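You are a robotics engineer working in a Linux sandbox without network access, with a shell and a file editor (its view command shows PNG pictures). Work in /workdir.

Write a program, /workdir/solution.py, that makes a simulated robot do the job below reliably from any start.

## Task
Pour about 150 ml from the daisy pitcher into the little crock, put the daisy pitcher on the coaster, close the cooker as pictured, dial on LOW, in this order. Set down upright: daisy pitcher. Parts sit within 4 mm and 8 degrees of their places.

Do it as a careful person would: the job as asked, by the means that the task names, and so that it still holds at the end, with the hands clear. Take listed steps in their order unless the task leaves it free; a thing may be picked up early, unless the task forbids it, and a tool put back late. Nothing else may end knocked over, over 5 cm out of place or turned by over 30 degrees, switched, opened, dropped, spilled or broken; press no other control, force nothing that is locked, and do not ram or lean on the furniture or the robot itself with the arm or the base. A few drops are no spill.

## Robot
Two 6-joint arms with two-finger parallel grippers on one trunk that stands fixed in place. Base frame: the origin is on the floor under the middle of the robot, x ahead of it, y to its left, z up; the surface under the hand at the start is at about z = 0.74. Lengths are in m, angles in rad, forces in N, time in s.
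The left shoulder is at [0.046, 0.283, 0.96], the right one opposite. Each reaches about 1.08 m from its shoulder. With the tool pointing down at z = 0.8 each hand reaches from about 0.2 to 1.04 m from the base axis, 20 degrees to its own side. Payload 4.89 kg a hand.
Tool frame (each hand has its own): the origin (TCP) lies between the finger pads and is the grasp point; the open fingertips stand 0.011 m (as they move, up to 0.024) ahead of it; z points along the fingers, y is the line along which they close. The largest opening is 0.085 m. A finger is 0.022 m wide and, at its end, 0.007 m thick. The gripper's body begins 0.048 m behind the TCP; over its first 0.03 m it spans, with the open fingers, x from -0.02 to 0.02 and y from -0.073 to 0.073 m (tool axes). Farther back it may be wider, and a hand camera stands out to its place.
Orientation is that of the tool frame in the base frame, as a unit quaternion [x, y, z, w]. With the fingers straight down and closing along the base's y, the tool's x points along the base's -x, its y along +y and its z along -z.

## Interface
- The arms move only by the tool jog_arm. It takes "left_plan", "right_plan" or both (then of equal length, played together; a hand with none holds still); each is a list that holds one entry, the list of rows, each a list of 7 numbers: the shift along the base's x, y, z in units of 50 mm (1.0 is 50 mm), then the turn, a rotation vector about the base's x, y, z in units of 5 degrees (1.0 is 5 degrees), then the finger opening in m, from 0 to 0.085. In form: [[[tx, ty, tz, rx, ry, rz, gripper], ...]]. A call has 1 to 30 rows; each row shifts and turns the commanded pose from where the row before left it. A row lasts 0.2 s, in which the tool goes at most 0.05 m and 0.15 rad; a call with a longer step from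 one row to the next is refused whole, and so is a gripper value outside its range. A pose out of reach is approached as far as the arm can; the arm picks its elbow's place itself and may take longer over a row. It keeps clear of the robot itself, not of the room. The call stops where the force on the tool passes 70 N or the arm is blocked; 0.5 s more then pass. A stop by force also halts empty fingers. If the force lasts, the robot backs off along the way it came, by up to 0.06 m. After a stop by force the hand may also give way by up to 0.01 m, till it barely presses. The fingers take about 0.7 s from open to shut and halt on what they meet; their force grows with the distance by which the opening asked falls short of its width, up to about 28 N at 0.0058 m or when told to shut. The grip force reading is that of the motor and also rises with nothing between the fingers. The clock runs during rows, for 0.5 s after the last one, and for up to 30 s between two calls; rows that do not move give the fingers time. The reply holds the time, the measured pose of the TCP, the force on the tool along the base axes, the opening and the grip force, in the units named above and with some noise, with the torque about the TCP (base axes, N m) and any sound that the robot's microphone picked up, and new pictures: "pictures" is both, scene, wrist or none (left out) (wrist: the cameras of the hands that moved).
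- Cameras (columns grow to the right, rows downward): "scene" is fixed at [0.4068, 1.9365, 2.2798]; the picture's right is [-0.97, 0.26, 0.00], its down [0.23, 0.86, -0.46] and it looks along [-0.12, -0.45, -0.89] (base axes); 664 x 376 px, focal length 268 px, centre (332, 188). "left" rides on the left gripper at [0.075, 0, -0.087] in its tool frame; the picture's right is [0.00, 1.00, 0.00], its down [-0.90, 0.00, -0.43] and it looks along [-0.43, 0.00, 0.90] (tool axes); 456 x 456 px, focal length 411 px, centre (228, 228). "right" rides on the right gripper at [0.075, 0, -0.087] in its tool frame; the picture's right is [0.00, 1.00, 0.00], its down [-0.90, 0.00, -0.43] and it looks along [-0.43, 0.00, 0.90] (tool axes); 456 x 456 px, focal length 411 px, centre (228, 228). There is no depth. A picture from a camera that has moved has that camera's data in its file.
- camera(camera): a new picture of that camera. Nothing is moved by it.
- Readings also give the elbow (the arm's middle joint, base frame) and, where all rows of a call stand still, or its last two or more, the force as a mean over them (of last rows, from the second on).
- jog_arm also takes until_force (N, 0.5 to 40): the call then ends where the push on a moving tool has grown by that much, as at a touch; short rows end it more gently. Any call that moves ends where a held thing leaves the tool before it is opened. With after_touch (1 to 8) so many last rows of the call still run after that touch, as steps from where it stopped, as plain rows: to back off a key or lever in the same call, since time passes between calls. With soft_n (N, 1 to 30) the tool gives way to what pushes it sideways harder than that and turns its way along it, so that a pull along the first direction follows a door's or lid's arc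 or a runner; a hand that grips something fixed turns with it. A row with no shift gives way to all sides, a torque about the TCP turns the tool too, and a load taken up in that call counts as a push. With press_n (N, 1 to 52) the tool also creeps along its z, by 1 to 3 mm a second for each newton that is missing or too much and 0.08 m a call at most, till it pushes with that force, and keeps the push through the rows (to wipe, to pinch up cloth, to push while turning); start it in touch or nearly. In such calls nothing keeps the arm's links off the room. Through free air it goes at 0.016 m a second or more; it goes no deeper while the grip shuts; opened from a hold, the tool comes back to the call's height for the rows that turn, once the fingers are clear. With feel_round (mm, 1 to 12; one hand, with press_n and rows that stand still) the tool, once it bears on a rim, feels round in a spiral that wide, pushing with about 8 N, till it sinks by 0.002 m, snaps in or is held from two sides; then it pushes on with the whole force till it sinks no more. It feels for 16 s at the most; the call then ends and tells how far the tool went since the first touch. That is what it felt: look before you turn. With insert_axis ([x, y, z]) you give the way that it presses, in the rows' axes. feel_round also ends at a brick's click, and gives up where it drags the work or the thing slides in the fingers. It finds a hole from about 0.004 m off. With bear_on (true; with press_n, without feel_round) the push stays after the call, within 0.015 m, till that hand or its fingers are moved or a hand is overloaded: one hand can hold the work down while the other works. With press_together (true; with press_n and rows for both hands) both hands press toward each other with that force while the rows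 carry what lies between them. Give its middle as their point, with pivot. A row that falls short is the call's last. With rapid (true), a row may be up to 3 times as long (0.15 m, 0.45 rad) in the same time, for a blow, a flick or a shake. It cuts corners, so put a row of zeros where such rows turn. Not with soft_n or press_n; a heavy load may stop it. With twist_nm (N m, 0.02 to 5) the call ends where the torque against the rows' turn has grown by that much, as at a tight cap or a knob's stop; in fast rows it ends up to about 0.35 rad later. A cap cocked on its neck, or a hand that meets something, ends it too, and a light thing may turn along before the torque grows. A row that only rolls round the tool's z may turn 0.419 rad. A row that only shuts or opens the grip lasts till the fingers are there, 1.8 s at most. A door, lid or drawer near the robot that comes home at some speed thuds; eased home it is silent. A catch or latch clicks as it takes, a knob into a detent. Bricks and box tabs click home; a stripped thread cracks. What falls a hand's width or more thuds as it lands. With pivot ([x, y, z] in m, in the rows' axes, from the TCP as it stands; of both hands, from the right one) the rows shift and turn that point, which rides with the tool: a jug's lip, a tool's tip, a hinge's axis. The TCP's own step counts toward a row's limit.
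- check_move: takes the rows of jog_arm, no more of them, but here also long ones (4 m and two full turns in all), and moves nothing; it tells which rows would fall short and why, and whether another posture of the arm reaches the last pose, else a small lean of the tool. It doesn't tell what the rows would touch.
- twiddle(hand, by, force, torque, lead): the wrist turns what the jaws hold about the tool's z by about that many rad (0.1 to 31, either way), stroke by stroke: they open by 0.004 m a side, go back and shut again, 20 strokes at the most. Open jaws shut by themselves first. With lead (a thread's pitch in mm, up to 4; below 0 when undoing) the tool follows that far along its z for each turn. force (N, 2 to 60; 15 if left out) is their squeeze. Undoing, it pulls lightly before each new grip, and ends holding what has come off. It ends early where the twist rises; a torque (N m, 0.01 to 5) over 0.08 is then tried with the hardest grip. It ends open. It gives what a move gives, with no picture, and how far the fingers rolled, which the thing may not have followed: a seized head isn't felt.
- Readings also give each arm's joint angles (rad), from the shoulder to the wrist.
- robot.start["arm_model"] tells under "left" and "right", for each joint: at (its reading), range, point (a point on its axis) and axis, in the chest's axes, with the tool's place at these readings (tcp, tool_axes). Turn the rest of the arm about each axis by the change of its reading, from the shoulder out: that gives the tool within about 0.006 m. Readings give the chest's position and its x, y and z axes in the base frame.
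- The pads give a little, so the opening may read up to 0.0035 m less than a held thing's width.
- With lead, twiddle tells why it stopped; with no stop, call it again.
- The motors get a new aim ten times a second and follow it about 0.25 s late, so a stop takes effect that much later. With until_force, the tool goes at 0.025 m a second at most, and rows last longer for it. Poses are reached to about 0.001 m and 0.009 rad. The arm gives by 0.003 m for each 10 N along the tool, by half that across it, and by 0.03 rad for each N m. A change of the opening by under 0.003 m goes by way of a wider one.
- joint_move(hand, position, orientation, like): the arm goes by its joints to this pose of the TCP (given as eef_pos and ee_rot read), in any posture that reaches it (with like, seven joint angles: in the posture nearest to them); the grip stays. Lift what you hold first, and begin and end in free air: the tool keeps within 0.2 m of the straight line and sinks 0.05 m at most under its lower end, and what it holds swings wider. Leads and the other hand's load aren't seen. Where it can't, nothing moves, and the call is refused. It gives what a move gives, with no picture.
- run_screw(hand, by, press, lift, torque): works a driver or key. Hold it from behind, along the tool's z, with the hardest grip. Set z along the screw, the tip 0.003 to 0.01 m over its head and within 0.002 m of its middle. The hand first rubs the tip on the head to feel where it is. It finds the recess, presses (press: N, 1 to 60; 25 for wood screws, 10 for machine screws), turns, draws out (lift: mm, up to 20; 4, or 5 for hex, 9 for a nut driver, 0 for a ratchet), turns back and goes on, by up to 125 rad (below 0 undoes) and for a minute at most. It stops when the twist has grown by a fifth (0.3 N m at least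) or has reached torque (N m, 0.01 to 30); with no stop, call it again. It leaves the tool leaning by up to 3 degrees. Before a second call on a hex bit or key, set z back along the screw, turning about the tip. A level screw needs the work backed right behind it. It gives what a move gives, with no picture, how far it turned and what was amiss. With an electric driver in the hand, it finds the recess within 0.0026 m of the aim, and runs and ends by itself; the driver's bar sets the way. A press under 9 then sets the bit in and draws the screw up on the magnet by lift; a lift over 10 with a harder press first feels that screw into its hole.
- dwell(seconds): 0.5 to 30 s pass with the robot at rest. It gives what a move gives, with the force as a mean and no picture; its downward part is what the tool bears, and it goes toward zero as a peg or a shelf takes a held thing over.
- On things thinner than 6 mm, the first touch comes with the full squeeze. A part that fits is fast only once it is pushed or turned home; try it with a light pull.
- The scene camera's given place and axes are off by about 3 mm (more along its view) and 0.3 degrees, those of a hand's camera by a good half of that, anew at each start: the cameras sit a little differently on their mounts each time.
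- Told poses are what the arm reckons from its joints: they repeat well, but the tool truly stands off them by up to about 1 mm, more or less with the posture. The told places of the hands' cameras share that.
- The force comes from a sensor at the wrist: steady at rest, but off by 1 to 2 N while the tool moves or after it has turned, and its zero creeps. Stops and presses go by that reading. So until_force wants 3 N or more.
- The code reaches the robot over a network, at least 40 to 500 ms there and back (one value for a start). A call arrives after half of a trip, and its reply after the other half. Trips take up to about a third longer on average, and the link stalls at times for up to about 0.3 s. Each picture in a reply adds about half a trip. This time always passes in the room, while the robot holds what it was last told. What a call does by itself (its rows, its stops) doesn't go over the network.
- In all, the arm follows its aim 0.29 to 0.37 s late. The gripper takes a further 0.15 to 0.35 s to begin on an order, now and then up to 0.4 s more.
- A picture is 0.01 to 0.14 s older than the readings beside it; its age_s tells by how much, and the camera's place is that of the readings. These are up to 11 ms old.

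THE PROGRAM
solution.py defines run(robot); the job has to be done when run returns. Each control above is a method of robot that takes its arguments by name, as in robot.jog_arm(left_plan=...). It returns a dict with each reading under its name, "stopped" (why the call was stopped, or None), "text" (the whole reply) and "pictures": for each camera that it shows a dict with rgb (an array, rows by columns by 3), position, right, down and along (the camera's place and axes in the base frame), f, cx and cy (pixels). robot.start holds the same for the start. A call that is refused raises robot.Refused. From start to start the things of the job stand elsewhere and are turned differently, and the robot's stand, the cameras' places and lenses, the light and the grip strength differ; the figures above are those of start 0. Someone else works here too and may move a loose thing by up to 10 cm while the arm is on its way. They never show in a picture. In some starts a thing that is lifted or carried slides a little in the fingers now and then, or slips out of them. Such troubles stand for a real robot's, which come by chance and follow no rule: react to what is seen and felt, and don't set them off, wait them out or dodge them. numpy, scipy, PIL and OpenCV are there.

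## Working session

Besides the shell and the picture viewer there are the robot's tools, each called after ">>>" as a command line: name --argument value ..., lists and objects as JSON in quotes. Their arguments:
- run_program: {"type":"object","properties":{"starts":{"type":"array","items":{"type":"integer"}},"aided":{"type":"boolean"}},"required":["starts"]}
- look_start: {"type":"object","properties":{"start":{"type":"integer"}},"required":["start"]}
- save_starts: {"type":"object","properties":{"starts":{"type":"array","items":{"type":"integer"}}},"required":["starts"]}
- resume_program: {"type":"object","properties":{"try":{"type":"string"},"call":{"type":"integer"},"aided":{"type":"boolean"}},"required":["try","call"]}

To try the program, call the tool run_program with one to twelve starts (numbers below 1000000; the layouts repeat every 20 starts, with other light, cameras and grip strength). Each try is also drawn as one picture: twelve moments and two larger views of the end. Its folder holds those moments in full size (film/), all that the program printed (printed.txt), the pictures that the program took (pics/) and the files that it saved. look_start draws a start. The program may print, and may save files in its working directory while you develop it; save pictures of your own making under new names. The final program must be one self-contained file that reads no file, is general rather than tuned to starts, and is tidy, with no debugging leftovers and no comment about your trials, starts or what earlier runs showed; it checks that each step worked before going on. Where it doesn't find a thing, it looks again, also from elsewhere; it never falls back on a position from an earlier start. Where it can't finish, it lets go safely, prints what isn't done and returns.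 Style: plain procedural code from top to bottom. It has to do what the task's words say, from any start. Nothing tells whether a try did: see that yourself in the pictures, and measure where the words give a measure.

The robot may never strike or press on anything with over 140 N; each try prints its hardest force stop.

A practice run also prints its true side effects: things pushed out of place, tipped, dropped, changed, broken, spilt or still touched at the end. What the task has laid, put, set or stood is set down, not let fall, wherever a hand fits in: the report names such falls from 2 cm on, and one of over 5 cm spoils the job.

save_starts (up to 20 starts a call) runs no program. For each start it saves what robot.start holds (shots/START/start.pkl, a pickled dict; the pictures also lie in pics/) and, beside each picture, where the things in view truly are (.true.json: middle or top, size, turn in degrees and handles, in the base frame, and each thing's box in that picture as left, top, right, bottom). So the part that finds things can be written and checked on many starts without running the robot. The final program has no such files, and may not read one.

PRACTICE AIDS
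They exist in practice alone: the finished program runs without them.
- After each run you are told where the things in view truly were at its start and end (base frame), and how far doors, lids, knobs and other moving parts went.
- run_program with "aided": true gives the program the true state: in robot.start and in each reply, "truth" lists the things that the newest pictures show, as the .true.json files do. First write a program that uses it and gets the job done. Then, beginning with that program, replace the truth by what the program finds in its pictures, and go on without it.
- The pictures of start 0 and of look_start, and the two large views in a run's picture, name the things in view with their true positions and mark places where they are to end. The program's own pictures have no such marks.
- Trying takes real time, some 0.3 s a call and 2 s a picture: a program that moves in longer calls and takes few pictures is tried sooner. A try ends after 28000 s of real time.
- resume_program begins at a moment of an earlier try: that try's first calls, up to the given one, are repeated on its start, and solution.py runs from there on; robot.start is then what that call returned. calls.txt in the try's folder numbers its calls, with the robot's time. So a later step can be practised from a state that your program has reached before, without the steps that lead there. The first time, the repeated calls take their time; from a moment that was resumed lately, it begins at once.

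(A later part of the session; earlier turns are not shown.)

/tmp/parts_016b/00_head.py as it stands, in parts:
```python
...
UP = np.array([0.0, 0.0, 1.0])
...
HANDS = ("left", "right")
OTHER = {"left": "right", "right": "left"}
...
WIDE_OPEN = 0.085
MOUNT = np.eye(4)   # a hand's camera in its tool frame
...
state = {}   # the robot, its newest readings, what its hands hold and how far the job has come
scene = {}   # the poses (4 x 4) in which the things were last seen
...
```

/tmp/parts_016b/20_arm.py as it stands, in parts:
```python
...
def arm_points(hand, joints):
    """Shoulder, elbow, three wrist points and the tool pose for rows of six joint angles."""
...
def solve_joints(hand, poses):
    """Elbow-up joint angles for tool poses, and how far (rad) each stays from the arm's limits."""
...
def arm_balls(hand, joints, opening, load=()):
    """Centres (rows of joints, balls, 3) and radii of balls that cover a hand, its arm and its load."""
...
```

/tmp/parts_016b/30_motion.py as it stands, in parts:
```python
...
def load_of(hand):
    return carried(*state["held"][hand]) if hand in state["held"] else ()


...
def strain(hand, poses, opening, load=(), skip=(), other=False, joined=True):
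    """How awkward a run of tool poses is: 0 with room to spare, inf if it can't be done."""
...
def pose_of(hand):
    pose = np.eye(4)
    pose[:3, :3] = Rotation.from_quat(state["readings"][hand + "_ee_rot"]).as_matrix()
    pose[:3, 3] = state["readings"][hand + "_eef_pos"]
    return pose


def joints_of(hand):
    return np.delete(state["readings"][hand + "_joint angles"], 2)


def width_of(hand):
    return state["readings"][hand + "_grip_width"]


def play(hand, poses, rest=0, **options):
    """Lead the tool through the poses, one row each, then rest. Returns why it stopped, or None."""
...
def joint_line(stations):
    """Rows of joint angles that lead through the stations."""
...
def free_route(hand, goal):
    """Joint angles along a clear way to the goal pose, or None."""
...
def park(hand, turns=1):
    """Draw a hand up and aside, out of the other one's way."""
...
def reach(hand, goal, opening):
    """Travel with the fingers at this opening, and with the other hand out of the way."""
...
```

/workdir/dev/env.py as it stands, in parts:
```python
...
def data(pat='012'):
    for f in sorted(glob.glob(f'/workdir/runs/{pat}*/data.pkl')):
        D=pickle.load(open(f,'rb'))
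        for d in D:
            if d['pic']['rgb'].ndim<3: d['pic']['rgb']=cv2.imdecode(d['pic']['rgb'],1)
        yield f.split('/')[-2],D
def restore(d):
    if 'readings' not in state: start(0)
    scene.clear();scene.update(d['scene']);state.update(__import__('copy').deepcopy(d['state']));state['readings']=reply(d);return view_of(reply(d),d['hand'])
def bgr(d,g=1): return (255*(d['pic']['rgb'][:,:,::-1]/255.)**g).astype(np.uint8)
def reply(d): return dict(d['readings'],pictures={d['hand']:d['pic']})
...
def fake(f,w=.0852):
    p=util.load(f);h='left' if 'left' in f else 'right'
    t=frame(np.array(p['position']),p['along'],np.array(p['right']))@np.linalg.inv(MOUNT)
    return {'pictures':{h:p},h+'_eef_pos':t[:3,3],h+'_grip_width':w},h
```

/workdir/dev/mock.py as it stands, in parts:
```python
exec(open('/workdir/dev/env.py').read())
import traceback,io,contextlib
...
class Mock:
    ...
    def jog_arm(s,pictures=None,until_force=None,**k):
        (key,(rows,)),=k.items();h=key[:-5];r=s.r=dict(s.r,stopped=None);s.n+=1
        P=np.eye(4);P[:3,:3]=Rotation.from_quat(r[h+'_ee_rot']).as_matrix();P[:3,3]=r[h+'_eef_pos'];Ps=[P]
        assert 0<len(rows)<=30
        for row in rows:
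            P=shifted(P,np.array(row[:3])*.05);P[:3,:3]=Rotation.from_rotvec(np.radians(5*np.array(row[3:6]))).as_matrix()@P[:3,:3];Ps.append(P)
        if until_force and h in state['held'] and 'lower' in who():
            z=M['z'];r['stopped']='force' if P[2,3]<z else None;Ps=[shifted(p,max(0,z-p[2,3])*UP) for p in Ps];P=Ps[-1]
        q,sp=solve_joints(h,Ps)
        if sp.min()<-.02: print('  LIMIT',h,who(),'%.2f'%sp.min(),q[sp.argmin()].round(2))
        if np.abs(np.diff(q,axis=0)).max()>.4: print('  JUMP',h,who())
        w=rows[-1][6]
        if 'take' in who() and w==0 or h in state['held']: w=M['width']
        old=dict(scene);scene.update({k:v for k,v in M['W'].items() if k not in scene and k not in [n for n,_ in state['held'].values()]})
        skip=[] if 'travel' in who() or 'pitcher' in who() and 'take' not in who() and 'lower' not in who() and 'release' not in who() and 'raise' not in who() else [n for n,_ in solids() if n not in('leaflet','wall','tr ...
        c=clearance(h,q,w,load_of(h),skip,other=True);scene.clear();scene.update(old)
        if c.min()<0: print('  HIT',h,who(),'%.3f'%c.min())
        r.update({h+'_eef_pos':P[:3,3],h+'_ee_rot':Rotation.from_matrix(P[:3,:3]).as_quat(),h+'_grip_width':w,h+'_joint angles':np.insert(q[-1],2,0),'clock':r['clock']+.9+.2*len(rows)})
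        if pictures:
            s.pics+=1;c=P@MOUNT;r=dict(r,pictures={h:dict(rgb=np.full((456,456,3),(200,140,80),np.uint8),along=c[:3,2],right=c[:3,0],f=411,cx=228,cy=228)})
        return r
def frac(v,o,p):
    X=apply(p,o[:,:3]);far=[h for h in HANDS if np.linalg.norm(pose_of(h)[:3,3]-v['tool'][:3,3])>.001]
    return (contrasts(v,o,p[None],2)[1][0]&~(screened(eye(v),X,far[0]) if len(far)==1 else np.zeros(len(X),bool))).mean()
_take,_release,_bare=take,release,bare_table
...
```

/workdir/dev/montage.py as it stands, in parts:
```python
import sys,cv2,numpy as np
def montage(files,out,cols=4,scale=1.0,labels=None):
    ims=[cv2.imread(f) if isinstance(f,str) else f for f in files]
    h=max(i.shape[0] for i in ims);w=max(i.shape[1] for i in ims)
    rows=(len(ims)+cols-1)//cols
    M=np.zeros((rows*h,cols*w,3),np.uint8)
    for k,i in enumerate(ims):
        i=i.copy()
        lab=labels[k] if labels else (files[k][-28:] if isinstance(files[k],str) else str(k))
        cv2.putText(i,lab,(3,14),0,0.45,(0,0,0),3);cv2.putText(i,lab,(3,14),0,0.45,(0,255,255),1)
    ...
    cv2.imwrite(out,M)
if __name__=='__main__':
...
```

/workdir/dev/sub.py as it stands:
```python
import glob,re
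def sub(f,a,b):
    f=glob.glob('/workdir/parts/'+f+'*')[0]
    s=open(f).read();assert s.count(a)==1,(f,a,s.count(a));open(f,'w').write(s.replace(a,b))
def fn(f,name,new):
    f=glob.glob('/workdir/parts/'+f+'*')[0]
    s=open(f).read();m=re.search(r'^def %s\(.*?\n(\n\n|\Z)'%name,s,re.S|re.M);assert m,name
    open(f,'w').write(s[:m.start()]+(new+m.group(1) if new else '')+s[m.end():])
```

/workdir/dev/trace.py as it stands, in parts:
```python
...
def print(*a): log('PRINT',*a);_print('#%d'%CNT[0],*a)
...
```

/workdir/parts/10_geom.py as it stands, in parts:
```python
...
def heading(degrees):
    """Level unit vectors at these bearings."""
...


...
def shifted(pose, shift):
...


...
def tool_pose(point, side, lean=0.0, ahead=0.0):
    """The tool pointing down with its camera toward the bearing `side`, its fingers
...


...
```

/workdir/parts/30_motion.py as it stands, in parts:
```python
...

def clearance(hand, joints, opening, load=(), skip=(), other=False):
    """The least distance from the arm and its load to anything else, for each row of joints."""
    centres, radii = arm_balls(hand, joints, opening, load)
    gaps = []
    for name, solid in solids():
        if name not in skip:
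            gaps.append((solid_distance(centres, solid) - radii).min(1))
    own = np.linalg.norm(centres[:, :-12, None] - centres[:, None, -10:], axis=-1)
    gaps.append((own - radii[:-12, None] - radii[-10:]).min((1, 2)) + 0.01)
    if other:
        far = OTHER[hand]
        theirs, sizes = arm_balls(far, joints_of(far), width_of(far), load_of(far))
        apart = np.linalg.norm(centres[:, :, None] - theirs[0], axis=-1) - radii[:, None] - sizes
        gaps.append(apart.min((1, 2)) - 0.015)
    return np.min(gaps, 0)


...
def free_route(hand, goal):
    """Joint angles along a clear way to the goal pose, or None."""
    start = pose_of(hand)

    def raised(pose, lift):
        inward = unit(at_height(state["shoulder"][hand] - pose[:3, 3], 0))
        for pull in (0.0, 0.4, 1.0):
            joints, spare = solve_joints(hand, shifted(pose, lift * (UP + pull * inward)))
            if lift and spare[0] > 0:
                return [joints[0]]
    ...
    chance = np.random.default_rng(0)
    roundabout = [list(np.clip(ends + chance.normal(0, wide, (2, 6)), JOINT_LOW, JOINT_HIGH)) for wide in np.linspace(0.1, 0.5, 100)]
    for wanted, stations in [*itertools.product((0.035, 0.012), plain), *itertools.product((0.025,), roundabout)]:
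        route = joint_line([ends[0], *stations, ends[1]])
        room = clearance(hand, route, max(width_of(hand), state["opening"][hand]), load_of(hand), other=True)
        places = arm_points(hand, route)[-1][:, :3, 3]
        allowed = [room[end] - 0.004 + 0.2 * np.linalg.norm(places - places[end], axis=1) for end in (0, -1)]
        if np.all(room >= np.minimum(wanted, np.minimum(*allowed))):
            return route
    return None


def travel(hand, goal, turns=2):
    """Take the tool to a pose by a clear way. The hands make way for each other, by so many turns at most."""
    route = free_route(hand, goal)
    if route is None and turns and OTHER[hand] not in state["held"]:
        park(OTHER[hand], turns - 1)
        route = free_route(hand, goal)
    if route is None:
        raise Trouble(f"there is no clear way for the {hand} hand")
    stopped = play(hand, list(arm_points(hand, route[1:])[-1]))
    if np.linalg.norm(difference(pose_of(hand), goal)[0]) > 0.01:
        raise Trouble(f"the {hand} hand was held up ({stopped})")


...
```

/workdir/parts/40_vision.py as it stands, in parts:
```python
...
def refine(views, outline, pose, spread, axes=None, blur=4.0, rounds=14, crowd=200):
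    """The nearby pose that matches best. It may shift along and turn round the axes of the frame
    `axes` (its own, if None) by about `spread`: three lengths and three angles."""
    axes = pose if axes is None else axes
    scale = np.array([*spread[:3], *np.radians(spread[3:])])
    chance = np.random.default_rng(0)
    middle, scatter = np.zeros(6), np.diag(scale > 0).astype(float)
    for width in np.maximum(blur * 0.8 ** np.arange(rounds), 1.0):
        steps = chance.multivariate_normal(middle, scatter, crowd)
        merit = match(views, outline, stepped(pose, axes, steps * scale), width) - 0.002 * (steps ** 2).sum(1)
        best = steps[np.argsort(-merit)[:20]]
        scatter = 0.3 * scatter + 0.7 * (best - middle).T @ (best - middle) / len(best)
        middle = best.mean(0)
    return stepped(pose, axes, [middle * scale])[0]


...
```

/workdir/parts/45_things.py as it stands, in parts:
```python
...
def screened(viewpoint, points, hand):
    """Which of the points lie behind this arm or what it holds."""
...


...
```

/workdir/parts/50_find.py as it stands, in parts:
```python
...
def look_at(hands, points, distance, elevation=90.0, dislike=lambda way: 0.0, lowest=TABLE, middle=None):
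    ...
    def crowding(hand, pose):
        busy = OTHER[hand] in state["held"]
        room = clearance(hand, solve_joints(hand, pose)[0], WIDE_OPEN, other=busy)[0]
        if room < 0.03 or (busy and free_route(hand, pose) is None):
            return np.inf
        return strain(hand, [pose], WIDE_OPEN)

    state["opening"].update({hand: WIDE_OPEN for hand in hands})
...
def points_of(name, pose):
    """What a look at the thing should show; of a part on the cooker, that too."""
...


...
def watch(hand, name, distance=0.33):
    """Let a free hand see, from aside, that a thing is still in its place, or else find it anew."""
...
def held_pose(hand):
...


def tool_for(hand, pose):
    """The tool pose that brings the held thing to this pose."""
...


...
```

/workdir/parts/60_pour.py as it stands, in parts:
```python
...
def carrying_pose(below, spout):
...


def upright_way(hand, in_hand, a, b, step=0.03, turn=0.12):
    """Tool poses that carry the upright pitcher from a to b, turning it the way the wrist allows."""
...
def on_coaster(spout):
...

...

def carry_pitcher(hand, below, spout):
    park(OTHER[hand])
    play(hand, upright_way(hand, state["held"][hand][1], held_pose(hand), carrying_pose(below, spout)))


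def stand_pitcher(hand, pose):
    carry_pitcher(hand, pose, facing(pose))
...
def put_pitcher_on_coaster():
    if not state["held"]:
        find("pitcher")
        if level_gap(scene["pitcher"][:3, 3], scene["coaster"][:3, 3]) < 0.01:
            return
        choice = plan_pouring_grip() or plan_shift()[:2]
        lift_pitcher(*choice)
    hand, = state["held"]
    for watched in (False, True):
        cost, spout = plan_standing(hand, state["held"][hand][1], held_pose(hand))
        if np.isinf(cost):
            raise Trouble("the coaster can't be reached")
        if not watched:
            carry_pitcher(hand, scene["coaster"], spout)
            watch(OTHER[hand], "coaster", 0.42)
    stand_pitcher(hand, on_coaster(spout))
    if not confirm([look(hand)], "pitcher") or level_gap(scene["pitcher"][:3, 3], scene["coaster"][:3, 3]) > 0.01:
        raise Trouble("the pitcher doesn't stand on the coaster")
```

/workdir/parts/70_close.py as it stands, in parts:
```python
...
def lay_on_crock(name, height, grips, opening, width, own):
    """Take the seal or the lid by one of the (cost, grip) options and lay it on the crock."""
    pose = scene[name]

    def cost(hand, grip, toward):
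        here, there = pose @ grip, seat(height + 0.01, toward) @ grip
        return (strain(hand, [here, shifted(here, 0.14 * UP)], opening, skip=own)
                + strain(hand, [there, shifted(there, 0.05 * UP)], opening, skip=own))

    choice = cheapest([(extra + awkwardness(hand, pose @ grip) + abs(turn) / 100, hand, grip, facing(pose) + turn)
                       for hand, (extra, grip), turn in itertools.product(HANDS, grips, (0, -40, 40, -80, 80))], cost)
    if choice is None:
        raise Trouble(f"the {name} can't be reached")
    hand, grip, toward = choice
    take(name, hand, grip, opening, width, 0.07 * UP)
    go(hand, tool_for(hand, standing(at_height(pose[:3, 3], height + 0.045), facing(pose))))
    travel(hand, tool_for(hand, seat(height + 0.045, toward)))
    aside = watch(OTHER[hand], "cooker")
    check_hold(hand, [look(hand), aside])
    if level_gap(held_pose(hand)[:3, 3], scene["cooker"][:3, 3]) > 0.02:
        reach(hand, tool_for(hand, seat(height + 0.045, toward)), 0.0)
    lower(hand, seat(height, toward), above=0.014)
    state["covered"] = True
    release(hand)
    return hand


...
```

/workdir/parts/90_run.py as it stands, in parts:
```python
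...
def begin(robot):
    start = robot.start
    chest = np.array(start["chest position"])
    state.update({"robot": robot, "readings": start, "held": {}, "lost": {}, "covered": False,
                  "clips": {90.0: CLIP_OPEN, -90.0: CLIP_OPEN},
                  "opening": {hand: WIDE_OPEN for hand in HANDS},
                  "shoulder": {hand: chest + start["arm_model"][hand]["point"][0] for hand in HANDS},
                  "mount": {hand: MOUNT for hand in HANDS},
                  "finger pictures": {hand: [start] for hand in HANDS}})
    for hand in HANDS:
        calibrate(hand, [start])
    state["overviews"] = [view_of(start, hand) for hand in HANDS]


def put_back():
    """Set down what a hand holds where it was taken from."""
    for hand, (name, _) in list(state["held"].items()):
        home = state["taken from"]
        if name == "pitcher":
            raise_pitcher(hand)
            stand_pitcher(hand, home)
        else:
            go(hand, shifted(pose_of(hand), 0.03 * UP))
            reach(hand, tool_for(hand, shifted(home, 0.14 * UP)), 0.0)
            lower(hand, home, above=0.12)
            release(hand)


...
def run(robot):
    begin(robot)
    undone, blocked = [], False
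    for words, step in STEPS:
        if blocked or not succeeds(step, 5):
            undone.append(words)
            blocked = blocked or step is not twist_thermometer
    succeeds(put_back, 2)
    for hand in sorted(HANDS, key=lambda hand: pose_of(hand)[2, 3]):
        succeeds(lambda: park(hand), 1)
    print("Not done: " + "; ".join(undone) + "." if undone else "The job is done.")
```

>>> run_program --starts '[69,71,72,73,74,76,78,79,95,80]' --aided false

```text
start 69: the program ran to its end; ended at 485 s after 175 calls; force stops 0; side effects: none; picture: runs/017_start69/film.png
truly, at the start (base frame, m): daisy pitcher middle [0.867, 0.181, 0.8], turned -121.0 degrees; little crock middle [0.718, 0.032, 0.811], turned -135.0 degrees; coaster top [0.799, 0.269, 0.746], turned 45.0 degrees; little slow cooker middle [0.698, 0.052, 0.788], turned -135.0 degrees; lid seal middle [0.552, -0.125, 0.764], turned -133.0 degrees; little cooker lid middle [0.447, 0.019, 0.775], turned -67.0 degrees; dial thermometer middle [0.803, -0.161, 0.75], turned -32.0 degrees; right lid clip middle [0.64, -0.046, 0.833], turned to 70.0 degrees (shut 0.0, open 70.0); drying board middle [0.527, -0.101, 0.767], turned -133.0 degrees
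truly, at the end (base frame, m): daisy pitcher middle [0.803, 0.286, 0.806], turned -101.0 degrees; little crock middle [0.717, 0.031, 0.811], turned -136.0 degrees; coaster top [0.799, 0.269, 0.746], turned 45.0 degrees; little slow cooker middle [0.697, 0.052, 0.788], turned -136.0 degrees; lid seal middle [0.718, 0.031, 0.852], turned -133.0 degrees; little cooker lid middle [0.717, 0.031, 0.871], turned -68.0 degrees; dial thermometer middle [0.717, 0.032, 0.85], turned -136.0 degrees
truly, parts that move: right lid clip turns from 0 (shut) to 70 (open) degrees: 70 at the start, -0 to 70 on the way, -0 at the end; left lid clip turns from 0 (shut) to 70 (open) degrees: 70 at the start, 0 to 70 on the way, -0 at the end; little cooker dial turns from 0 (shut) to 180 (open) degrees: 0 at the start, 0 to 90.5 on the way, 90.5 at the end
#41 Poured about 151 ml.
#175 The job is done.

start 71: the program ran to its end; ended at 523 s after 173 calls; force stops 0; side effects: none; picture: runs/017_start71/film.png
truly, at the start (base frame, m): daisy pitcher middle [0.852, 0.132, 0.8], turned -125.0 degrees; little crock middle [0.682, -0.004, 0.811], turned -135.0 degrees; coaster top [0.764, 0.233, 0.746], turned 45.0 degrees; little slow cooker middle [0.662, 0.016, 0.788], turned -135.0 degrees; lid seal middle [0.51, -0.179, 0.764], turned -135.0 degrees; little cooker lid middle [0.393, -0.036, 0.775], turned -29.0 degrees; dial thermometer middle [0.703, -0.2, 0.75], turned 161.0 degrees; right lid clip middle [0.604, -0.082, 0.833], turned to 70.0 degrees (shut 0.0, open 70.0); little cooker dial middle [0.61, 0.068, 0.777], turned to 0.0 degrees (shut 0.0, open 180.0); left lid clip middle [0.76, 0.074, 0.833], turned to 70.0 degrees (shut 0.0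, open 70.0); drying board middle [0.485, -0.154, 0.767], turned -135.0 degrees
truly, at the end (base frame, m): daisy pitcher middle [0.769, 0.25, 0.806], turned -105.0 degrees; little crock middle [0.682, -0.004, 0.811], turned -135.0 degrees; little slow cooker middle [0.662, 0.016, 0.788], turned -135.0 degrees; lid seal middle [0.682, -0.004, 0.852], turned -134.0 degrees; little cooker lid middle [0.681, -0.004, 0.871], turned -30.0 degrees; dial thermometer middle [0.681, -0.004, 0.85], turned -137.0 degrees
truly, parts that move: right lid clip turns from 0 (shut) to 70 (open) degrees: 70 at the start, -0 to 70 on the way, -0 at the end; little cooker dial turns from 0 (shut) to 180 (open) degrees: 0 at the start, 0 to 90.4 on the way, 90.4 at the end; left lid clip turns from 0 (shut) to 70 (open) degrees: 70 at the start, -0 to 70 on the way, -0 at the end
#42 Poured about 148 ml.
#173 The job is done.

start 72: the program ran to its end; ended at 514 s after 182 calls; force stops 0; side effects: none; picture: runs/017_start72/film.png
truly, at the start (base frame, m): daisy pitcher middle [0.833, -0.148, 0.8], turned -9.0 degrees; little crock middle [0.788, 0.032, 0.811], turned -135.0 degrees; coaster top [0.945, 0.227, 0.746], turned 33.0 degrees; little slow cooker middle [0.768, 0.052, 0.788], turned -135.0 degrees; lid seal middle [0.601, -0.158, 0.764], turned -138.0 degrees; little cooker lid middle [0.46, -0.055, 0.775], turned -46.0 degrees; dial thermometer middle [0.759, -0.232, 0.75], turned 118.0 degrees; drying board middle [0.577, -0.133, 0.767], turned -138.0 degrees
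truly, at the end (base frame, m): daisy pitcher middle [0.932, 0.214, 0.806], turned 51.0 degrees; little crock middle [0.788, 0.032, 0.811], turned -135.0 degrees; coaster top [0.945, 0.227, 0.746], turned 33.0 degrees; little slow cooker middle [0.768, 0.052, 0.788], turned -135.0 degrees; lid seal middle [0.787, 0.032, 0.852], turned -138.0 degrees; little cooker lid middle [0.788, 0.031, 0.871], turned -45.0 degrees; dial thermometer middle [0.788, 0.032, 0.85], turned -136.0 degrees
truly, parts that move: right lid clip turns from 0 (shut) to 70 (open) degrees: 70 at the start, -0 to 70 on the way, -0 at the end; left lid clip turns from 0 (shut) to 70 (open) degrees: 70 at the start, -0 to 70 on the way, -0 at the end; little cooker dial turns from 0 (shut) to 180 (open) degrees: 0 at the start, 0 to 90.5 on the way, 90.5 at the end
#46 Poured about 150 ml.
#182 The job is done.

start 73: the program ran to its end; ended at 487 s after 171 calls; force stops 0; side effects: none; picture: runs/017_start73/film.png
truly, at the start (base frame, m): daisy pitcher middle [0.813, 0.038, 0.8], turned -159.0 degrees; little crock middle [0.647, -0.11, 0.811], turned -135.0 degrees; coaster top [0.728, 0.127, 0.746], turned 45.0 degrees; little slow cooker middle [0.627, -0.09, 0.788], turned -135.0 degrees; lid seal middle [0.501, -0.32, 0.764], turned -129.0 degrees; little cooker lid middle [0.377, -0.193, 0.775], turned -148.0 degrees; dial thermometer middle [0.676, -0.25, 0.75], turned 104.0 degrees; right lid clip middle [0.569, -0.188, 0.833], turned to 70.0 degrees (shut 0.0, open 70.0); drying board middle [0.473, -0.298, 0.767], turned -129.0 degrees
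truly, at the end (base frame, m): daisy pitcher middle [0.745, 0.133, 0.806], turned -159.0 degrees; little crock middle [0.647, -0.11, 0.811], turned -135.0 degrees; coaster top [0.728, 0.127, 0.746], turned 45.0 degrees; little slow cooker middle [0.626, -0.09, 0.788], turned -135.0 degrees; lid seal middle [0.647, -0.11, 0.852], turned -128.0 degrees; little cooker lid middle [0.647, -0.11, 0.871], turned -147.0 degrees; dial thermometer middle [0.646, -0.109, 0.85], turned -136.0 degrees
truly, parts that move: right lid clip turns from 0 (shut) to 70 (open) degrees: 70 at the start, -0 to 70 on the way, -0 at the end; left lid clip turns from 0 (shut) to 70 (open) degrees: 70 at the start, -0 to 70 on the way, -0 at the end; little cooker dial turns from 0 (shut) to 180 (open) degrees: 0 at the start, 0 to 90.5 on the way, 90.5 at the end
#43 Poured about 144 ml.
#171 The job is done.

start 74: the program ran to its end; ended at 510 s after 170 calls; force stops 0; side effects: none; picture: runs/017_start74/film.png
truly, at the start (base frame, m): daisy pitcher middle [0.847, 0.227, 0.8], turned -120.0 degrees; little crock middle [0.647, 0.032, 0.811], turned -135.0 degrees; coaster top [0.728, 0.269, 0.746], turned 45.0 degrees; little slow cooker middle [0.627, 0.052, 0.788], turned -135.0 degrees; lid seal middle [0.464, -0.136, 0.764], turned -130.0 degrees; little cooker lid middle [0.356, 0.027, 0.774], turned -49.0 degrees; dial thermometer middle [0.674, -0.122, 0.75], turned 51.0 degrees; left lid clip middle [0.725, 0.11, 0.833], turned to 70.0 degrees (shut 0.0, open 70.0); little cooker dial middle [0.575, 0.104, 0.777], turned to 0.0 degrees (shut 0.0, open 180.0); coaster middle [0.728, 0.269, 0.743], turned -135.0 degrees; right lid clip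 middle [0.569, -0.046, 0.833], turned to 70.0 degrees (shut 0.0, open 70.0)
truly, at the end (base frame, m): daisy pitcher middle [0.732, 0.285, 0.806], turned -100.0 degrees; little crock middle [0.647, 0.032, 0.811], turned -135.0 degrees; coaster top [0.728, 0.269, 0.746], turned 45.0 degrees; little slow cooker middle [0.626, 0.052, 0.788], turned -135.0 degrees; little cooker lid middle [0.645, 0.032, 0.871], turned -52.0 degrees; dial thermometer middle [0.645, 0.032, 0.85], turned -135.0 degrees
truly, parts that move: left lid clip turns from 0 (shut) to 70 (open) degrees: 70 at the start, -0 to 70 on the way, -0 at the end; little cooker dial turns from 0 (shut) to 180 (open) degrees: 0 at the start, 0 to 90.5 on the way, 90.5 at the end; right lid clip turns from 0 (shut) to 70 (open) degrees: 70 at the start, -0 to 70 on the way, -0 at the end
#40 Poured about 147 ml.
#170 The job is done.

start 76: the program ran to its end; ended at 497 s after 173 calls; force stops 0; side effects: none; picture: runs/017_start76/film.png
truly, at the start (base frame, m): daisy pitcher middle [0.856, 0.175, 0.8], turned -116.0 degrees; little crock middle [0.682, 0.067, 0.811], turned -135.0 degrees; coaster top [0.764, 0.304, 0.746], turned 45.0 degrees; little slow cooker middle [0.662, 0.087, 0.788], turned -135.0 degrees; lid seal middle [0.481, -0.11, 0.764], turned -135.0 degrees; little cooker lid middle [0.38, -0.009, 0.775], turned -135.0 degrees; dial thermometer middle [0.769, -0.127, 0.75], turned -36.0 degrees; right lid clip middle [0.604, -0.011, 0.833], turned to 70.0 degrees (shut 0.0, open 70.0); drying board middle [0.456, -0.085, 0.767], turned -135.0 degrees; little cooker dial middle [0.61, 0.139, 0.777], turned to 0.0 degrees (shut 0.0, open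 180.0); left lid clip middle [0.76, 0.145, 0.833], turned to 70.0 degrees (shut 0.0, open 70.0)
truly, at the end (base frame, m): daisy pitcher middle [0.765, 0.321, 0.806], turned -97.0 degrees; little crock middle [0.682, 0.067, 0.811], turned -135.0 degrees; coaster top [0.764, 0.304, 0.746], turned 45.0 degrees; little slow cooker middle [0.662, 0.087, 0.788], turned -136.0 degrees; lid seal middle [0.682, 0.067, 0.852], turned -135.0 degrees; little cooker lid middle [0.681, 0.066, 0.871], turned -135.0 degrees; dial thermometer middle [0.68, 0.065, 0.85], turned -135.0 degrees; second light switch rocker middle [0.757, -0.635, 1.193], turned to 7.0 degrees (shut -7.0, open 7.0); light switch rocker middle [0.776, -0.616, 1.193], turned to 7.0 degrees (shut -7.0, open 7.0)
truly, parts that move: right lid clip turns from 0 (shut) to 70 (open) degrees: 70 at the start, -0 to 70 on the way, -0 at the end; little cooker dial turns from 0 (shut) to 180 (open) degrees: 0 at the start, 0 to 90.5 on the way, 90.5 at the end; left lid clip turns from 0 (shut) to 70 (open) degrees: 70 at the start, -0 to 70 on the way, -0 at the end; second light switch rocker turns from -7 (shut) to 7 (open) degrees: 7 at the start, 7 to 7 on the way, 7 at the end; light switch rocker turns from -7 (shut) to 7 (open) degrees: 7 at the start, 7 to 7 on the way, 7 at the end
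#41 Poured about 149 ml.
#173 The job is done.

start 78: the program ran to its end; ended at 544 s after 198 calls; force stops 0; side effects: none; picture: runs/017_start78/film.png
truly, at the start (base frame, m): daisy pitcher middle [0.851, 0.133, 0.8], turned -160.0 degrees; little crock middle [0.682, -0.004, 0.811], turned -135.0 degrees; coaster top [0.764, 0.233, 0.746], turned 45.0 degrees; little slow cooker middle [0.662, 0.016, 0.788], turned -135.0 degrees; lid seal middle [0.511, -0.189, 0.764], turned -146.0 degrees; little cooker lid middle [0.402, -0.035, 0.775], turned 110.0 degrees; dial thermometer middle [0.571, -0.319, 0.755], turned -75.0 degrees; right lid clip middle [0.604, -0.082, 0.833], turned to 70.0 degrees (shut 0.0, open 70.0); drying board middle [0.491, -0.16, 0.767], turned -146.0 degrees; slow cooker leaflet middle [0.838, -0.343, 0.873], turned -136.0 degrees; little cooker dial middle [0.61, 0.068, 0.777], turned to 0.0 degrees (shut 0.0, open 180.0); left lid clip middle [0.76, 0.074, 0.833], turned to 70.0 degrees (shut 0.0, open 70.0)
truly, at the end (base frame, m): daisy pitcher middle [0.746, 0.233, 0.806], turned 4.0 degrees; little crock middle [0.682, -0.004, 0.811], turned -136.0 degrees; coaster top [0.764, 0.233, 0.746], turned 45.0 degrees; little slow cooker middle [0.662, 0.016, 0.788], turned -136.0 degrees; lid seal middle [0.681, -0.004, 0.852], turned -145.0 degrees; little cooker lid middle [0.681, -0.005, 0.871], turned 106.0 degrees; dial thermometer middle [0.681, -0.005, 0.85], turned -136.0 degrees; light switch rocker middle [0.776, -0.687, 1.193], turned to 7.0 degrees (shut -7.0, open 7.0)
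truly, parts that move: right lid clip turns from 0 (shut) to 70 (open) degrees: 70 at the start, -0 to 70 on the way, -0 at the end; little cooker dial turns from 0 (shut) to 180 (open) degrees: 0 at the start, 0 to 90.5 on the way, 90.5 at the end; left lid clip turns from 0 (shut) to 70 (open) degrees: 70 at the start, -0 to 70 on the way, -0 at the end; light switch rocker turns from -7 (shut) to 7 (open) degrees: 7 at the start, 7 to 7 on the way, 7 at the end
#28 Trouble: the pitcher slipped out of the fingers.
#70 Poured about 149 ml.
#198 The job is done.

start 79: the program ran to its end; ended at 489 s after 167 calls; force stops 0; side effects: none; picture: runs/017_start79/film.png
truly, at the start (base frame, m): daisy pitcher middle [0.837, 0.224, 0.8], turned -131.0 degrees; little crock middle [0.647, 0.032, 0.811], turned -135.0 degrees; coaster top [0.728, 0.269, 0.746], turned 45.0 degrees; little slow cooker middle [0.627, 0.052, 0.788], turned -135.0 degrees; lid seal middle [0.475, -0.143, 0.764], turned -138.0 degrees; little cooker lid middle [0.361, -0.022, 0.775], turned -126.0 degrees; dial thermometer middle [0.716, -0.178, 0.75], turned 149.0 degrees; right lid clip middle [0.569, -0.046, 0.833], turned to 70.0 degrees (shut 0.0, open 70.0); left lid clip middle [0.725, 0.11, 0.833], turned to 70.0 degrees (shut 0.0, open 70.0); coaster middle [0.728, 0.269, 0.743], turned -135.0 degrees
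truly, at the end (base frame, m): daisy pitcher middle [0.746, 0.272, 0.806], turned -171.0 degrees; little crock middle [0.647, 0.032, 0.811], turned -135.0 degrees; coaster top [0.728, 0.268, 0.746], turned 45.0 degrees; little slow cooker middle [0.626, 0.052, 0.788], turned -135.0 degrees; lid seal middle [0.647, 0.032, 0.852], turned -138.0 degrees; little cooker lid middle [0.647, 0.034, 0.871], turned -126.0 degrees; dial thermometer middle [0.647, 0.033, 0.85], turned -133.0 degrees
truly, parts that move: right lid clip turns from 0 (shut) to 70 (open) degrees: 70 at the start, -0 to 70 on the way, -0 at the end; left lid clip turns from 0 (shut) to 70 (open) degrees: 70 at the start, -0 to 70 on the way, -0 at the end; little cooker dial turns from 0 (shut) to 180 (open) degrees: 0 at the start, 0 to 90.5 on the way, 90.5 at the end
#40 Poured about 152 ml.
#167 The job is done.

start 95: the program ran to its end; ended at 654 s after 218 calls; force stops 0; side effects: none; picture: runs/017_start95/film.png
truly, at the start (base frame, m): daisy pitcher middle [1.007, 0.039, 0.8], turned -129.0 degrees; little crock middle [0.824, -0.004, 0.811], turned -135.0 degrees; coaster top [0.905, 0.233, 0.746], turned 45.0 degrees; little slow cooker middle [0.804, 0.016, 0.788], turned -135.0 degrees; lid seal middle [0.637, -0.179, 0.764], turned -130.0 degrees; little cooker lid middle [0.528, -0.086, 0.775], turned -130.0 degrees; dial thermometer middle [0.794, -0.233, 0.755], turned 120.0 degrees; right lid clip middle [0.746, -0.082, 0.833], turned to 70.0 degrees (shut 0.0, open 70.0); drying board middle [0.61, -0.156, 0.767], turned -130.0 degrees
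truly, at the end (base frame, m): daisy pitcher middle [0.908, 0.249, 0.806], turned -93.0 degrees; little crock middle [0.823, -0.004, 0.811], turned -135.0 degrees; coaster top [0.905, 0.233, 0.746], turned 45.0 degrees; little slow cooker middle [0.803, 0.016, 0.788], turned -135.0 degrees; little cooker lid middle [0.823, -0.004, 0.871], turned -130.0 degrees; dial thermometer middle [0.823, -0.003, 0.85], turned -137.0 degrees
truly, parts that move: right lid clip turns from 0 (shut) to 70 (open) degrees: 70 at the start, 0 to 70 on the way, -0 at the end; left lid clip turns from 0 (shut) to 70 (open) degrees: 70 at the start, 0 to 70 on the way, 0 at the end; little cooker dial turns from 0 (shut) to 180 (open) degrees: 0 at the start, 0 to 90.4 on the way, 90.4 at the end
#65 Poured about 149 ml.
#218 The job is done.

start 80: the program ran to its end; ended at 187 s after 58 calls; force stops 0; side effects: little pitcher is still touched; picture: runs/017_start80/film.png
truly, at the start (base frame, m): daisy pitcher middle [0.828, -0.072, 0.8], turned 155.0 degrees; little crock middle [0.718, 0.102, 0.811], turned -135.0 degrees; coaster top [0.799, 0.339, 0.746], turned 45.0 degrees; little slow cooker middle [0.698, 0.123, 0.788], turned -135.0 degrees; lid seal middle [0.561, -0.053, 0.764], turned -138.0 degrees; little cooker lid middle [0.437, 0.055, 0.775], turned -134.0 degrees; dial thermometer middle [0.694, -0.08, 0.755], turned 52.0 degrees; right lid clip middle [0.64, 0.024, 0.833], turned to 70.0 degrees (shut 0.0, open 70.0); little cooker dial middle [0.646, 0.175, 0.777], turned to 0.0 degrees (shut 0.0, open 180.0); drying board middle [0.537, -0.027, 0.767], turned -138.0 degrees
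truly, at the end (base frame, m): daisy pitcher middle [0.437, 0.525, 1.199], turned -150.0 degrees; little crock middle [0.718, 0.102, 0.811], turned -135.0 degrees; coaster top [0.799, 0.339, 0.746], turned 45.0 degrees; little slow cooker middle [0.698, 0.123, 0.788], turned -135.0 degrees; lid seal middle [0.561, -0.053, 0.764], turned -138.0 degrees; little cooker lid middle [0.437, 0.055, 0.775], turned -134.0 degrees; dial thermometer middle [0.694, -0.08, 0.755], turned 52.0 degrees; little cooker dial middle [0.646, 0.175, 0.777], turned to 0.0 degrees (shut 0.0, open 180.0); right lid clip middle [0.64, 0.024, 0.833], turned to 70.0 degrees (shut 0.0, open 70.0); left lid clip middle [0.796, 0.18, 0.833], turned to 70.0 degrees (shut 0.0, open 70.0); drying board middle [0.537, -0.027, 0.767], turned -138.0 degrees; coaster middle [0.799, 0.339, 0.743], turned -135.0 degrees
truly, parts that move: right lid clip turns from 0 (shut) to 70 (open) degrees: 70 at the start, 70 to 70 on the way, 70 at the end; little cooker dial turns from 0 (shut) to 180 (open) degrees: 0 at the start, 0 to 0 on the way, 0 at the end; left lid clip turns from 0 (shut) to 70 (open) degrees: 70 at the start, 70 to 70 on the way, 70 at the end; second light switch rocker turns from -7 (shut) to 7 (open) degrees: 7 at the start, 7 to 7 on the way, 7 at the end; light switch rocker turns from -7 (shut) to 7 (open) degrees: 7 at the start, 7 to 7 on the way, 7 at the end
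#51 Trouble: there is no clear way for the right hand.
#52 Trouble: there is no clear way for the right hand.
#53 Trouble: there is no clear way for the right hand.
#54 Trouble: there is no clear way for the right hand.
#55 Trouble: there is no clear way for the right hand.
#56 Trouble: there is no clear way for the right hand.
#57 Trouble: there is no clear way for the right hand.
#57 Trouble: there is no clear way for the right hand.
#58 Not done: pour 150 ml into the crock; put the pitcher on the coaster; lay the seal on the crock; put the lid on; shut the clips; stand the thermometer in the lid; turn the thermometer as pictured; turn the dial to LOW.
```

```bash
cd /workdir; tail -22 runs/017_start80/log.txt | cut -c1-150; sed -n '/^  \.25 /,/^  \.33 /p' runs/017_start78/log.txt | cut -c1-170
```

```text
  .47 142.9 l10 [0.7011, 0.058, 0.9837] F[0.7, -0.1, -4.3] w0.0580 38 pour>carry_pitcher 
  .48 151.9 r30 [0.2146, -0.2527, 1.2171] F[0.0, -1.8, 0.7] w0.0851 0 pour>watch>look_at>travel 
  .49 158.7 r30 [0.2934, -0.2034, 0.8636] F[-1.8, -0.2, 0.3] w0.0851 0 pour>watch>look_at>travel 
  .50 163.0 r18 [0.5476, 0.1693, 0.9604] F[-1.2, -0.8, -0.6] w0.0851 0 pour>watch>look_at>travel 
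  .51 163.9 r1 [0.5476, 0.1692, 0.9602] F[-0.5, -0.9, -0.5] w0.0851 0 pour>watch>look_at 
#51 164 confirm cooker True sup 0.73 d[-0.9  1.5  0. ]  (0.1s)
#51 164 PRINT Trouble: there is no clear way for the right hand.
  .52 166.5 l1 [0.7011, 0.0575, 0.9844] F[-0.2, -0.1, -4.7] w0.0580 38 put_back>raise_pitcher 
#52 166 PRINT Trouble: there is no clear way for the right hand.
  .53 168.8 l1 [0.7011, 0.0577, 0.9842] F[-0.1, -0.3, -3.5] w0.0580 38 put_back>raise_pitcher 
#53 169 PRINT Trouble: there is no clear way for the right hand.
  .54 171.0 l1 [0.7014, 0.0578, 0.9842] F[0.2, 0.1, -4.2] w0.0580 38 put_back>raise_pitcher 
#54 171 PRINT Trouble: there is no clear way for the right hand.
  .55 173.3 l1 [0.7007, 0.0572, 0.9831] F[0.5, -0.2, -4.2] w0.0580 37 put_back>raise_pitcher 
#55 173 PRINT Trouble: there is no clear way for the right hand.
  .56 175.5 l1 [0.7007, 0.0572, 0.9842] F[0.1, 0.3, -3.8] w0.0580 38 put_back>raise_pitcher 
#56 176 PRINT Trouble: there is no clear way for the right hand.
  .57 178.0 l1 [0.7012, 0.0579, 0.9842] F[0.8, 0.2, -4.2] w0.0580 38 put_back>raise_pitcher 
#57 178 PRINT Trouble: there is no clear way for the right hand.
#57 178 PRINT Trouble: there is no clear way for the right hand.
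  .58 186.9 l26 [0.4078, 0.5134, 1.2199] F[-0.5, -1.4, -2.0] w0.0580 38 park>travel 
#58 187 PRINT Not done: pour 150 ml into the crock; put the pitcher on the coaster; lay the seal on the crock; put the lid on; shut the clips; stand t
  .25 83.2 l2 [0.8352, 0.127, 0.8876] F[-2.2, 3.3, -0.2] w0.0853 0 pour>lift_pitcher>take 
  .26 86.2 l11 [0.8353, 0.1268, 0.8323] F[-0.4, -0.6, 0.1] w0.0853 0 pour>lift_pitcher>take 
  .27 88.3 l4 [0.8351, 0.1267, 0.8323] F[-0.4, 0.2, -0.2] w0.0565 28 pour>lift_pitcher>take>set_grip 
  .28 91.0 l12 [0.8355, 0.1263, 0.9563] F[-0.3, -0.4, -0.8] w0.0000 22 pour>lift_pitcher>raise_pitcher ['stopped in row 11 (left hand): the held thing left the tool; the 
#28 91 PRINT Trouble: the pitcher slipped out of the fingers.
  .29 93.6 l8 [0.8085, 0.1117, 0.9602] F[-0.3, -0.4, -0.5] w0.0853 0 pour>find>look_at>travel 
  .30 94.5 l1 [0.8086, 0.1118, 0.9601] F[-0.3, -0.7, -0.6] w0.0853 0 pour>find>look_at 
#30 94 sight pitcher 0.94 [0.8352 0.1304 0.8611]  (0.8s)
#30 94 plan_pouring_grip None (0.0s)
#30 94 plan_pouring_grip right z[ 0.4891  0.104  -0.866 ] (1.0s)
#30 94 plan_shift left z[-0.  0. -1.] (1.8s)
  .31 99.3 l7 [0.8351, 0.1303, 0.9229] F[-0.4, -0.9, 0.1] w0.0853 0 pour>lift_pitcher>take>reach>travel 
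  .32 100.2 l1 [0.835, 0.1304, 0.923] F[-0.2, -0.1, -0.5] w0.0853 0 pour>lift_pitcher>take 
#32 100 confirm pitcher True sup 0.92 d[0.3 0.1 0. ]  (0.1s)
  .33 101.5 l2 [0.8358, 0.1304, 0.8868] F[-0.5, -1.0, 0.3] w0.0853 0 pour>lift_pitcher>take 
```

View /workdir/runs/017_start80/film.png

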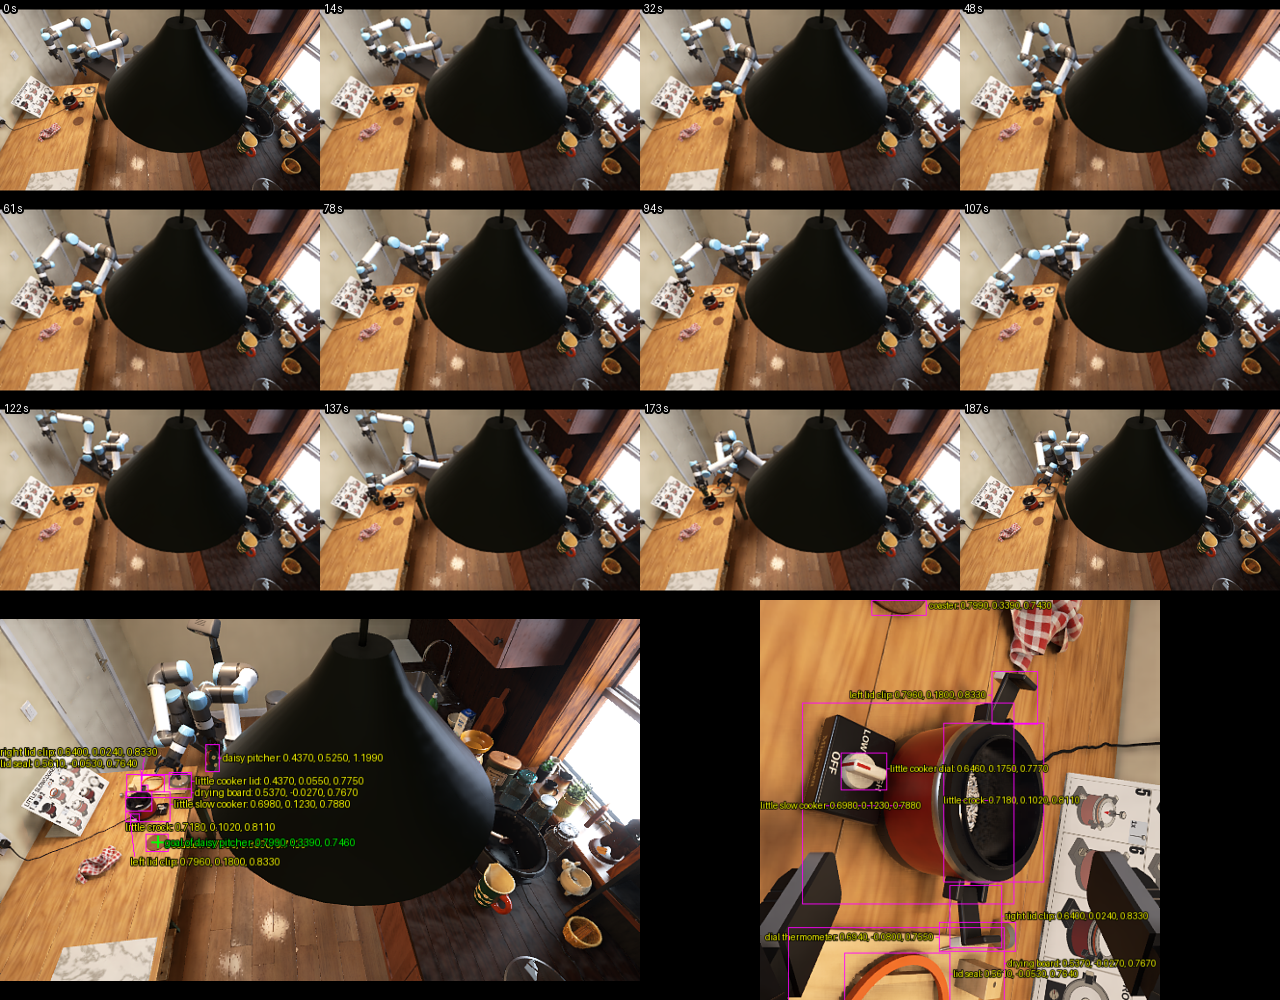

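```bash
cd /workdir && export OMP_NUM_THREADS=1 OPENBLAS_NUM_THREADS=1 && cat > /tmp/e.py <<'E'
exec(open('/workdir/dev/sub.py').read())
sub('30','''    """Joint angles along a clear way to the goal pose, or None."""''','''    """Stations (joint angles) of a clear way to the goal pose, or None. It may lead back the way that the hand came."""''')
sub('30','''    chance = np.random.default_rng(0)
    roundabout''','''    plain += [state["came by"][hand][::-1] + stations for stations in ([], [tucked])]
    chance = np.random.default_rng(0)
    roundabout''')
sub('30','''            return route
''','''            return [ends[0], *stations, ends[1]]
''')
sub('30','''    stopped = play(hand, list(arm_points(hand, route[1:])[-1]))''','''    state["came by"][hand] = route[:-1]
    stopped = play(hand, list(arm_points(hand, joint_line(route)[1:])[-1]))''')
sub('90','''"mount": {''','''"came by": {hand: [] for hand in HANDS},
                  "mount": {''')
sub('50','''        room = clearance(hand, solve_joints(hand, pose)[0], WIDE_OPEN, other=busy)[0]
        if room < 0.03 or (busy and free_route(hand, pose) is None):
            return np.inf
        return strain(hand, [pose], WIDE_OPEN)
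''','''        if clearance(hand, solve_joints(hand, pose)[0], WIDE_OPEN, other=busy)[0] < 0.03:
            return np.inf
        return strain(hand, [pose], WIDE_OPEN) + (detour(hand, pose) if busy else 0.0)
''')
sub('30','''def travel(''','''def detour(hand, goal):
    """How much farther (rad) the joints go on a clear way to the goal than on the straight one."""
    route = free_route(hand, goal)
    if route is None:
        return np.inf
    return np.linalg.norm(np.diff(route, axis=0), axis=1).sum() - np.linalg.norm(route[-1] - route[0])


def travel(''')
fn('60','carry_pitcher','''def carry_pitcher(hand, below, spout):
    way = upright_way(hand, state["held"][hand][1], held_pose(hand), carrying_pose(below, spout))
    if room_between(hand, solve_joints(hand, [*way, tool_for(hand, below)])[0], WIDE_OPEN, load_of(hand)).min() < 0.05:
        park(OTHER[hand])
    play(hand, way)
''')
sub('30','''    if other:
        far = OTHER[hand]
        theirs, sizes = arm_balls(far, joints_of(far), width_of(far), load_of(far))
        apart = np.linalg.norm(centres[:, :, None] - theirs[0], axis=-1) - radii[:, None] - sizes
        gaps.append(apart.min((1, 2)) - 0.015)
''','''    if other:
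        gaps.append(room_between(hand, joints, opening, load))
''')
sub('30','''def clearance(''','''def room_between(hand, joints, opening, load):
    """The distance from the arm and its load to the other arm, less a margin, for each row of joints."""
    far = OTHER[hand]
    centres, radii = arm_balls(hand, joints, opening, load)
    theirs, sizes = arm_balls(far, joints_of(far), width_of(far), load_of(far))
    return (np.linalg.norm(centres[:, :, None] - theirs[0], axis=-1) - radii[:, None] - sizes).min((1, 2)) - 0.015


def clearance(''')
sub('60','''            watch(OTHER[hand], "cooker")
''','''            watch(OTHER[hand], "cooker")
            park(OTHER[hand])
''')
sub('60','''            carry_pitcher(hand, scene["coaster"], spout)
            watch(OTHER[hand], "coaster", 0.42)
''','''            carry_pitcher(hand, on_coaster(spout), spout)
            watch(OTHER[hand], "coaster", 0.42)
            park(OTHER[hand])
''')
sub('90','reach(hand, tool_for(hand, shifted(home, 0.14 * UP)), 0.0)','travel(hand, tool_for(hand, shifted(home, 0.14 * UP)))')
sub('90','''sorted(HANDS, key''','''sorted(set(HANDS) - set(state["held"]), key''')
s=open('dev/env.py').read()
s=s.replace("state['readings']=reply(d);","state['readings']=reply(d);state.setdefault('came by',{h:[] for h in HANDS});")
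open('dev/env.py','w').write(s)
E
python3 /tmp/e.py; cat > /tmp/c.py <<'E'
exec(open('/workdir/dev/env.py').read())
for r,D in data('017_start80'):
    d=D[-1];restore(d);there=dict(state['readings']);h='right'
    place=state["shoulder"][h]+.36*heading(-15.)+.26*UP;P=tool_pose(place,165.)
    def put(P): state['readings']=dict(there,**{h+'_eef_pos':P[:3,3],h+'_ee_rot':Rotation.from_matrix(P[:3,:3]).as_quat(),h+'_joint angles':np.insert(solve_joints(h,P)[0][0],2,0)})
    G=pose_of(h);put(P);rt=free_route(h,G);print(np.round(rt,2),detour(h,G))
    put(G);print(free_route(h,P));state['came by'][h]=rt[:-1];print(len(free_route(h,P)))
    put(P);state['came by'][h]=[]
    def travel(hand,goal,t=2): print('goal',goal[:3,3],goal[:3,2],detour(hand,goal),len(joint_line(free_route(hand,goal))));put(goal);print('screened',screened((goal@MOUNT)[:3,3],pts,'left').mean(),detour(h,P));raise SystemExit
    pts=points_of('cooker',scene['cooker']);t=time.time()
    try: watch(h,'cooker')
    finally: print(time.time()-t)
E
python3 /tmp/c.py
```

```text
[[-0.64 -0.35  1.65  1.31  1.57 -0.38]
 [-1.17 -0.76  1.86 -0.15  1.07 -0.02]
 [ 0.62 -0.08  2.49  2.35  1.97  2.37]
 [ 0.89  0.67  1.61  2.99  2.21  2.54]] 3.3168668504271674
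None
5Traceback (most recent call last):
  File "/tmp/c.py", line 10, in <module>
    pts=points_of('cooker',scene['cooker']);t=time.time()
                           ~~~~~^^^^^^^^^^
KeyError: 'cooker'
```

```bash
cd /workdir && export OMP_NUM_THREADS=1 OPENBLAS_NUM_THREADS=1 && sed -i "s/d=D\[-1\];restore(d);/d=D[-1];restore(d);scene['cooker']=D[-2]['scene']['cooker'];/" /tmp/c.py && python3 /tmp/c.py; grep -h "watch>look_at>travel\|aim_at_knob>look_at>travel" runs/017*/log.txt -H | awk '{split($1,a,"/"); k=a[2] " " $NF; n=substr($4,2); s[k]+=n} END {for (k in s) print k, s[k]}' | sort | sed 's/017_start//; s/>.* / /' | tr '\n' ';'
```

```text
[[-0.64 -0.35  1.65  1.31  1.57 -0.38]
 [-1.17 -0.76  1.86 -0.15  1.07 -0.02]
 [ 0.62 -0.08  2.49  2.35  1.97  2.37]
 [ 0.89  0.67  1.61  2.99  2.21  2.54]] 3.3168668504271674
None
5
goal [0.5405 0.0837 0.9603] [ 0.6708  0.4305 -0.6039] 0.9303963468602365 39
screened 0.03333333333333333 0.5826226660916003
6.554275989532471
69 fit_lid 53;69 fit_seal 20;69 fit_thermometer 19;69 pour 21;69 put_pitcher_on_coaster 36;71 fit_lid 19;71 fit_seal 19;71 fit_thermometer 26;71 pour 20;71 put_pitcher_on_coaster 28;72 fit_lid 20;72 fit_seal 20;72 fit_thermometer 32;72 pour 44;72 put_pitcher_on_coaster 34;73 fit_lid 22;73 fit_seal 22;73 fit_thermometer 23;73 pour 15;73 put_pitcher_on_coaster 23;74 fit_lid 55;74 fit_seal 18;74 fit_thermometer 22;74 pour 21;74 put_pitcher_on_coaster 29;76 fit_lid 16;76 fit_seal 16;76 fit_thermometer 18;76 pour 22;76 put_pitcher_on_coaster 29;78 fit_lid 19;78 fit_seal 19;78 fit_thermometer 20;78 pour 35;78 put_pitcher_on_coaster 13;79 fit_lid 18;79 fit_seal 18;79 fit_thermometer 18;79 pour 19;79 put_pitcher_on_coaster 29;80 pour 78;95 fit_lid 31;95 fit_seal 23;95 fit_thermometer 32;95 pour 32;95 put_pitcher_on_coaster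 31;
```

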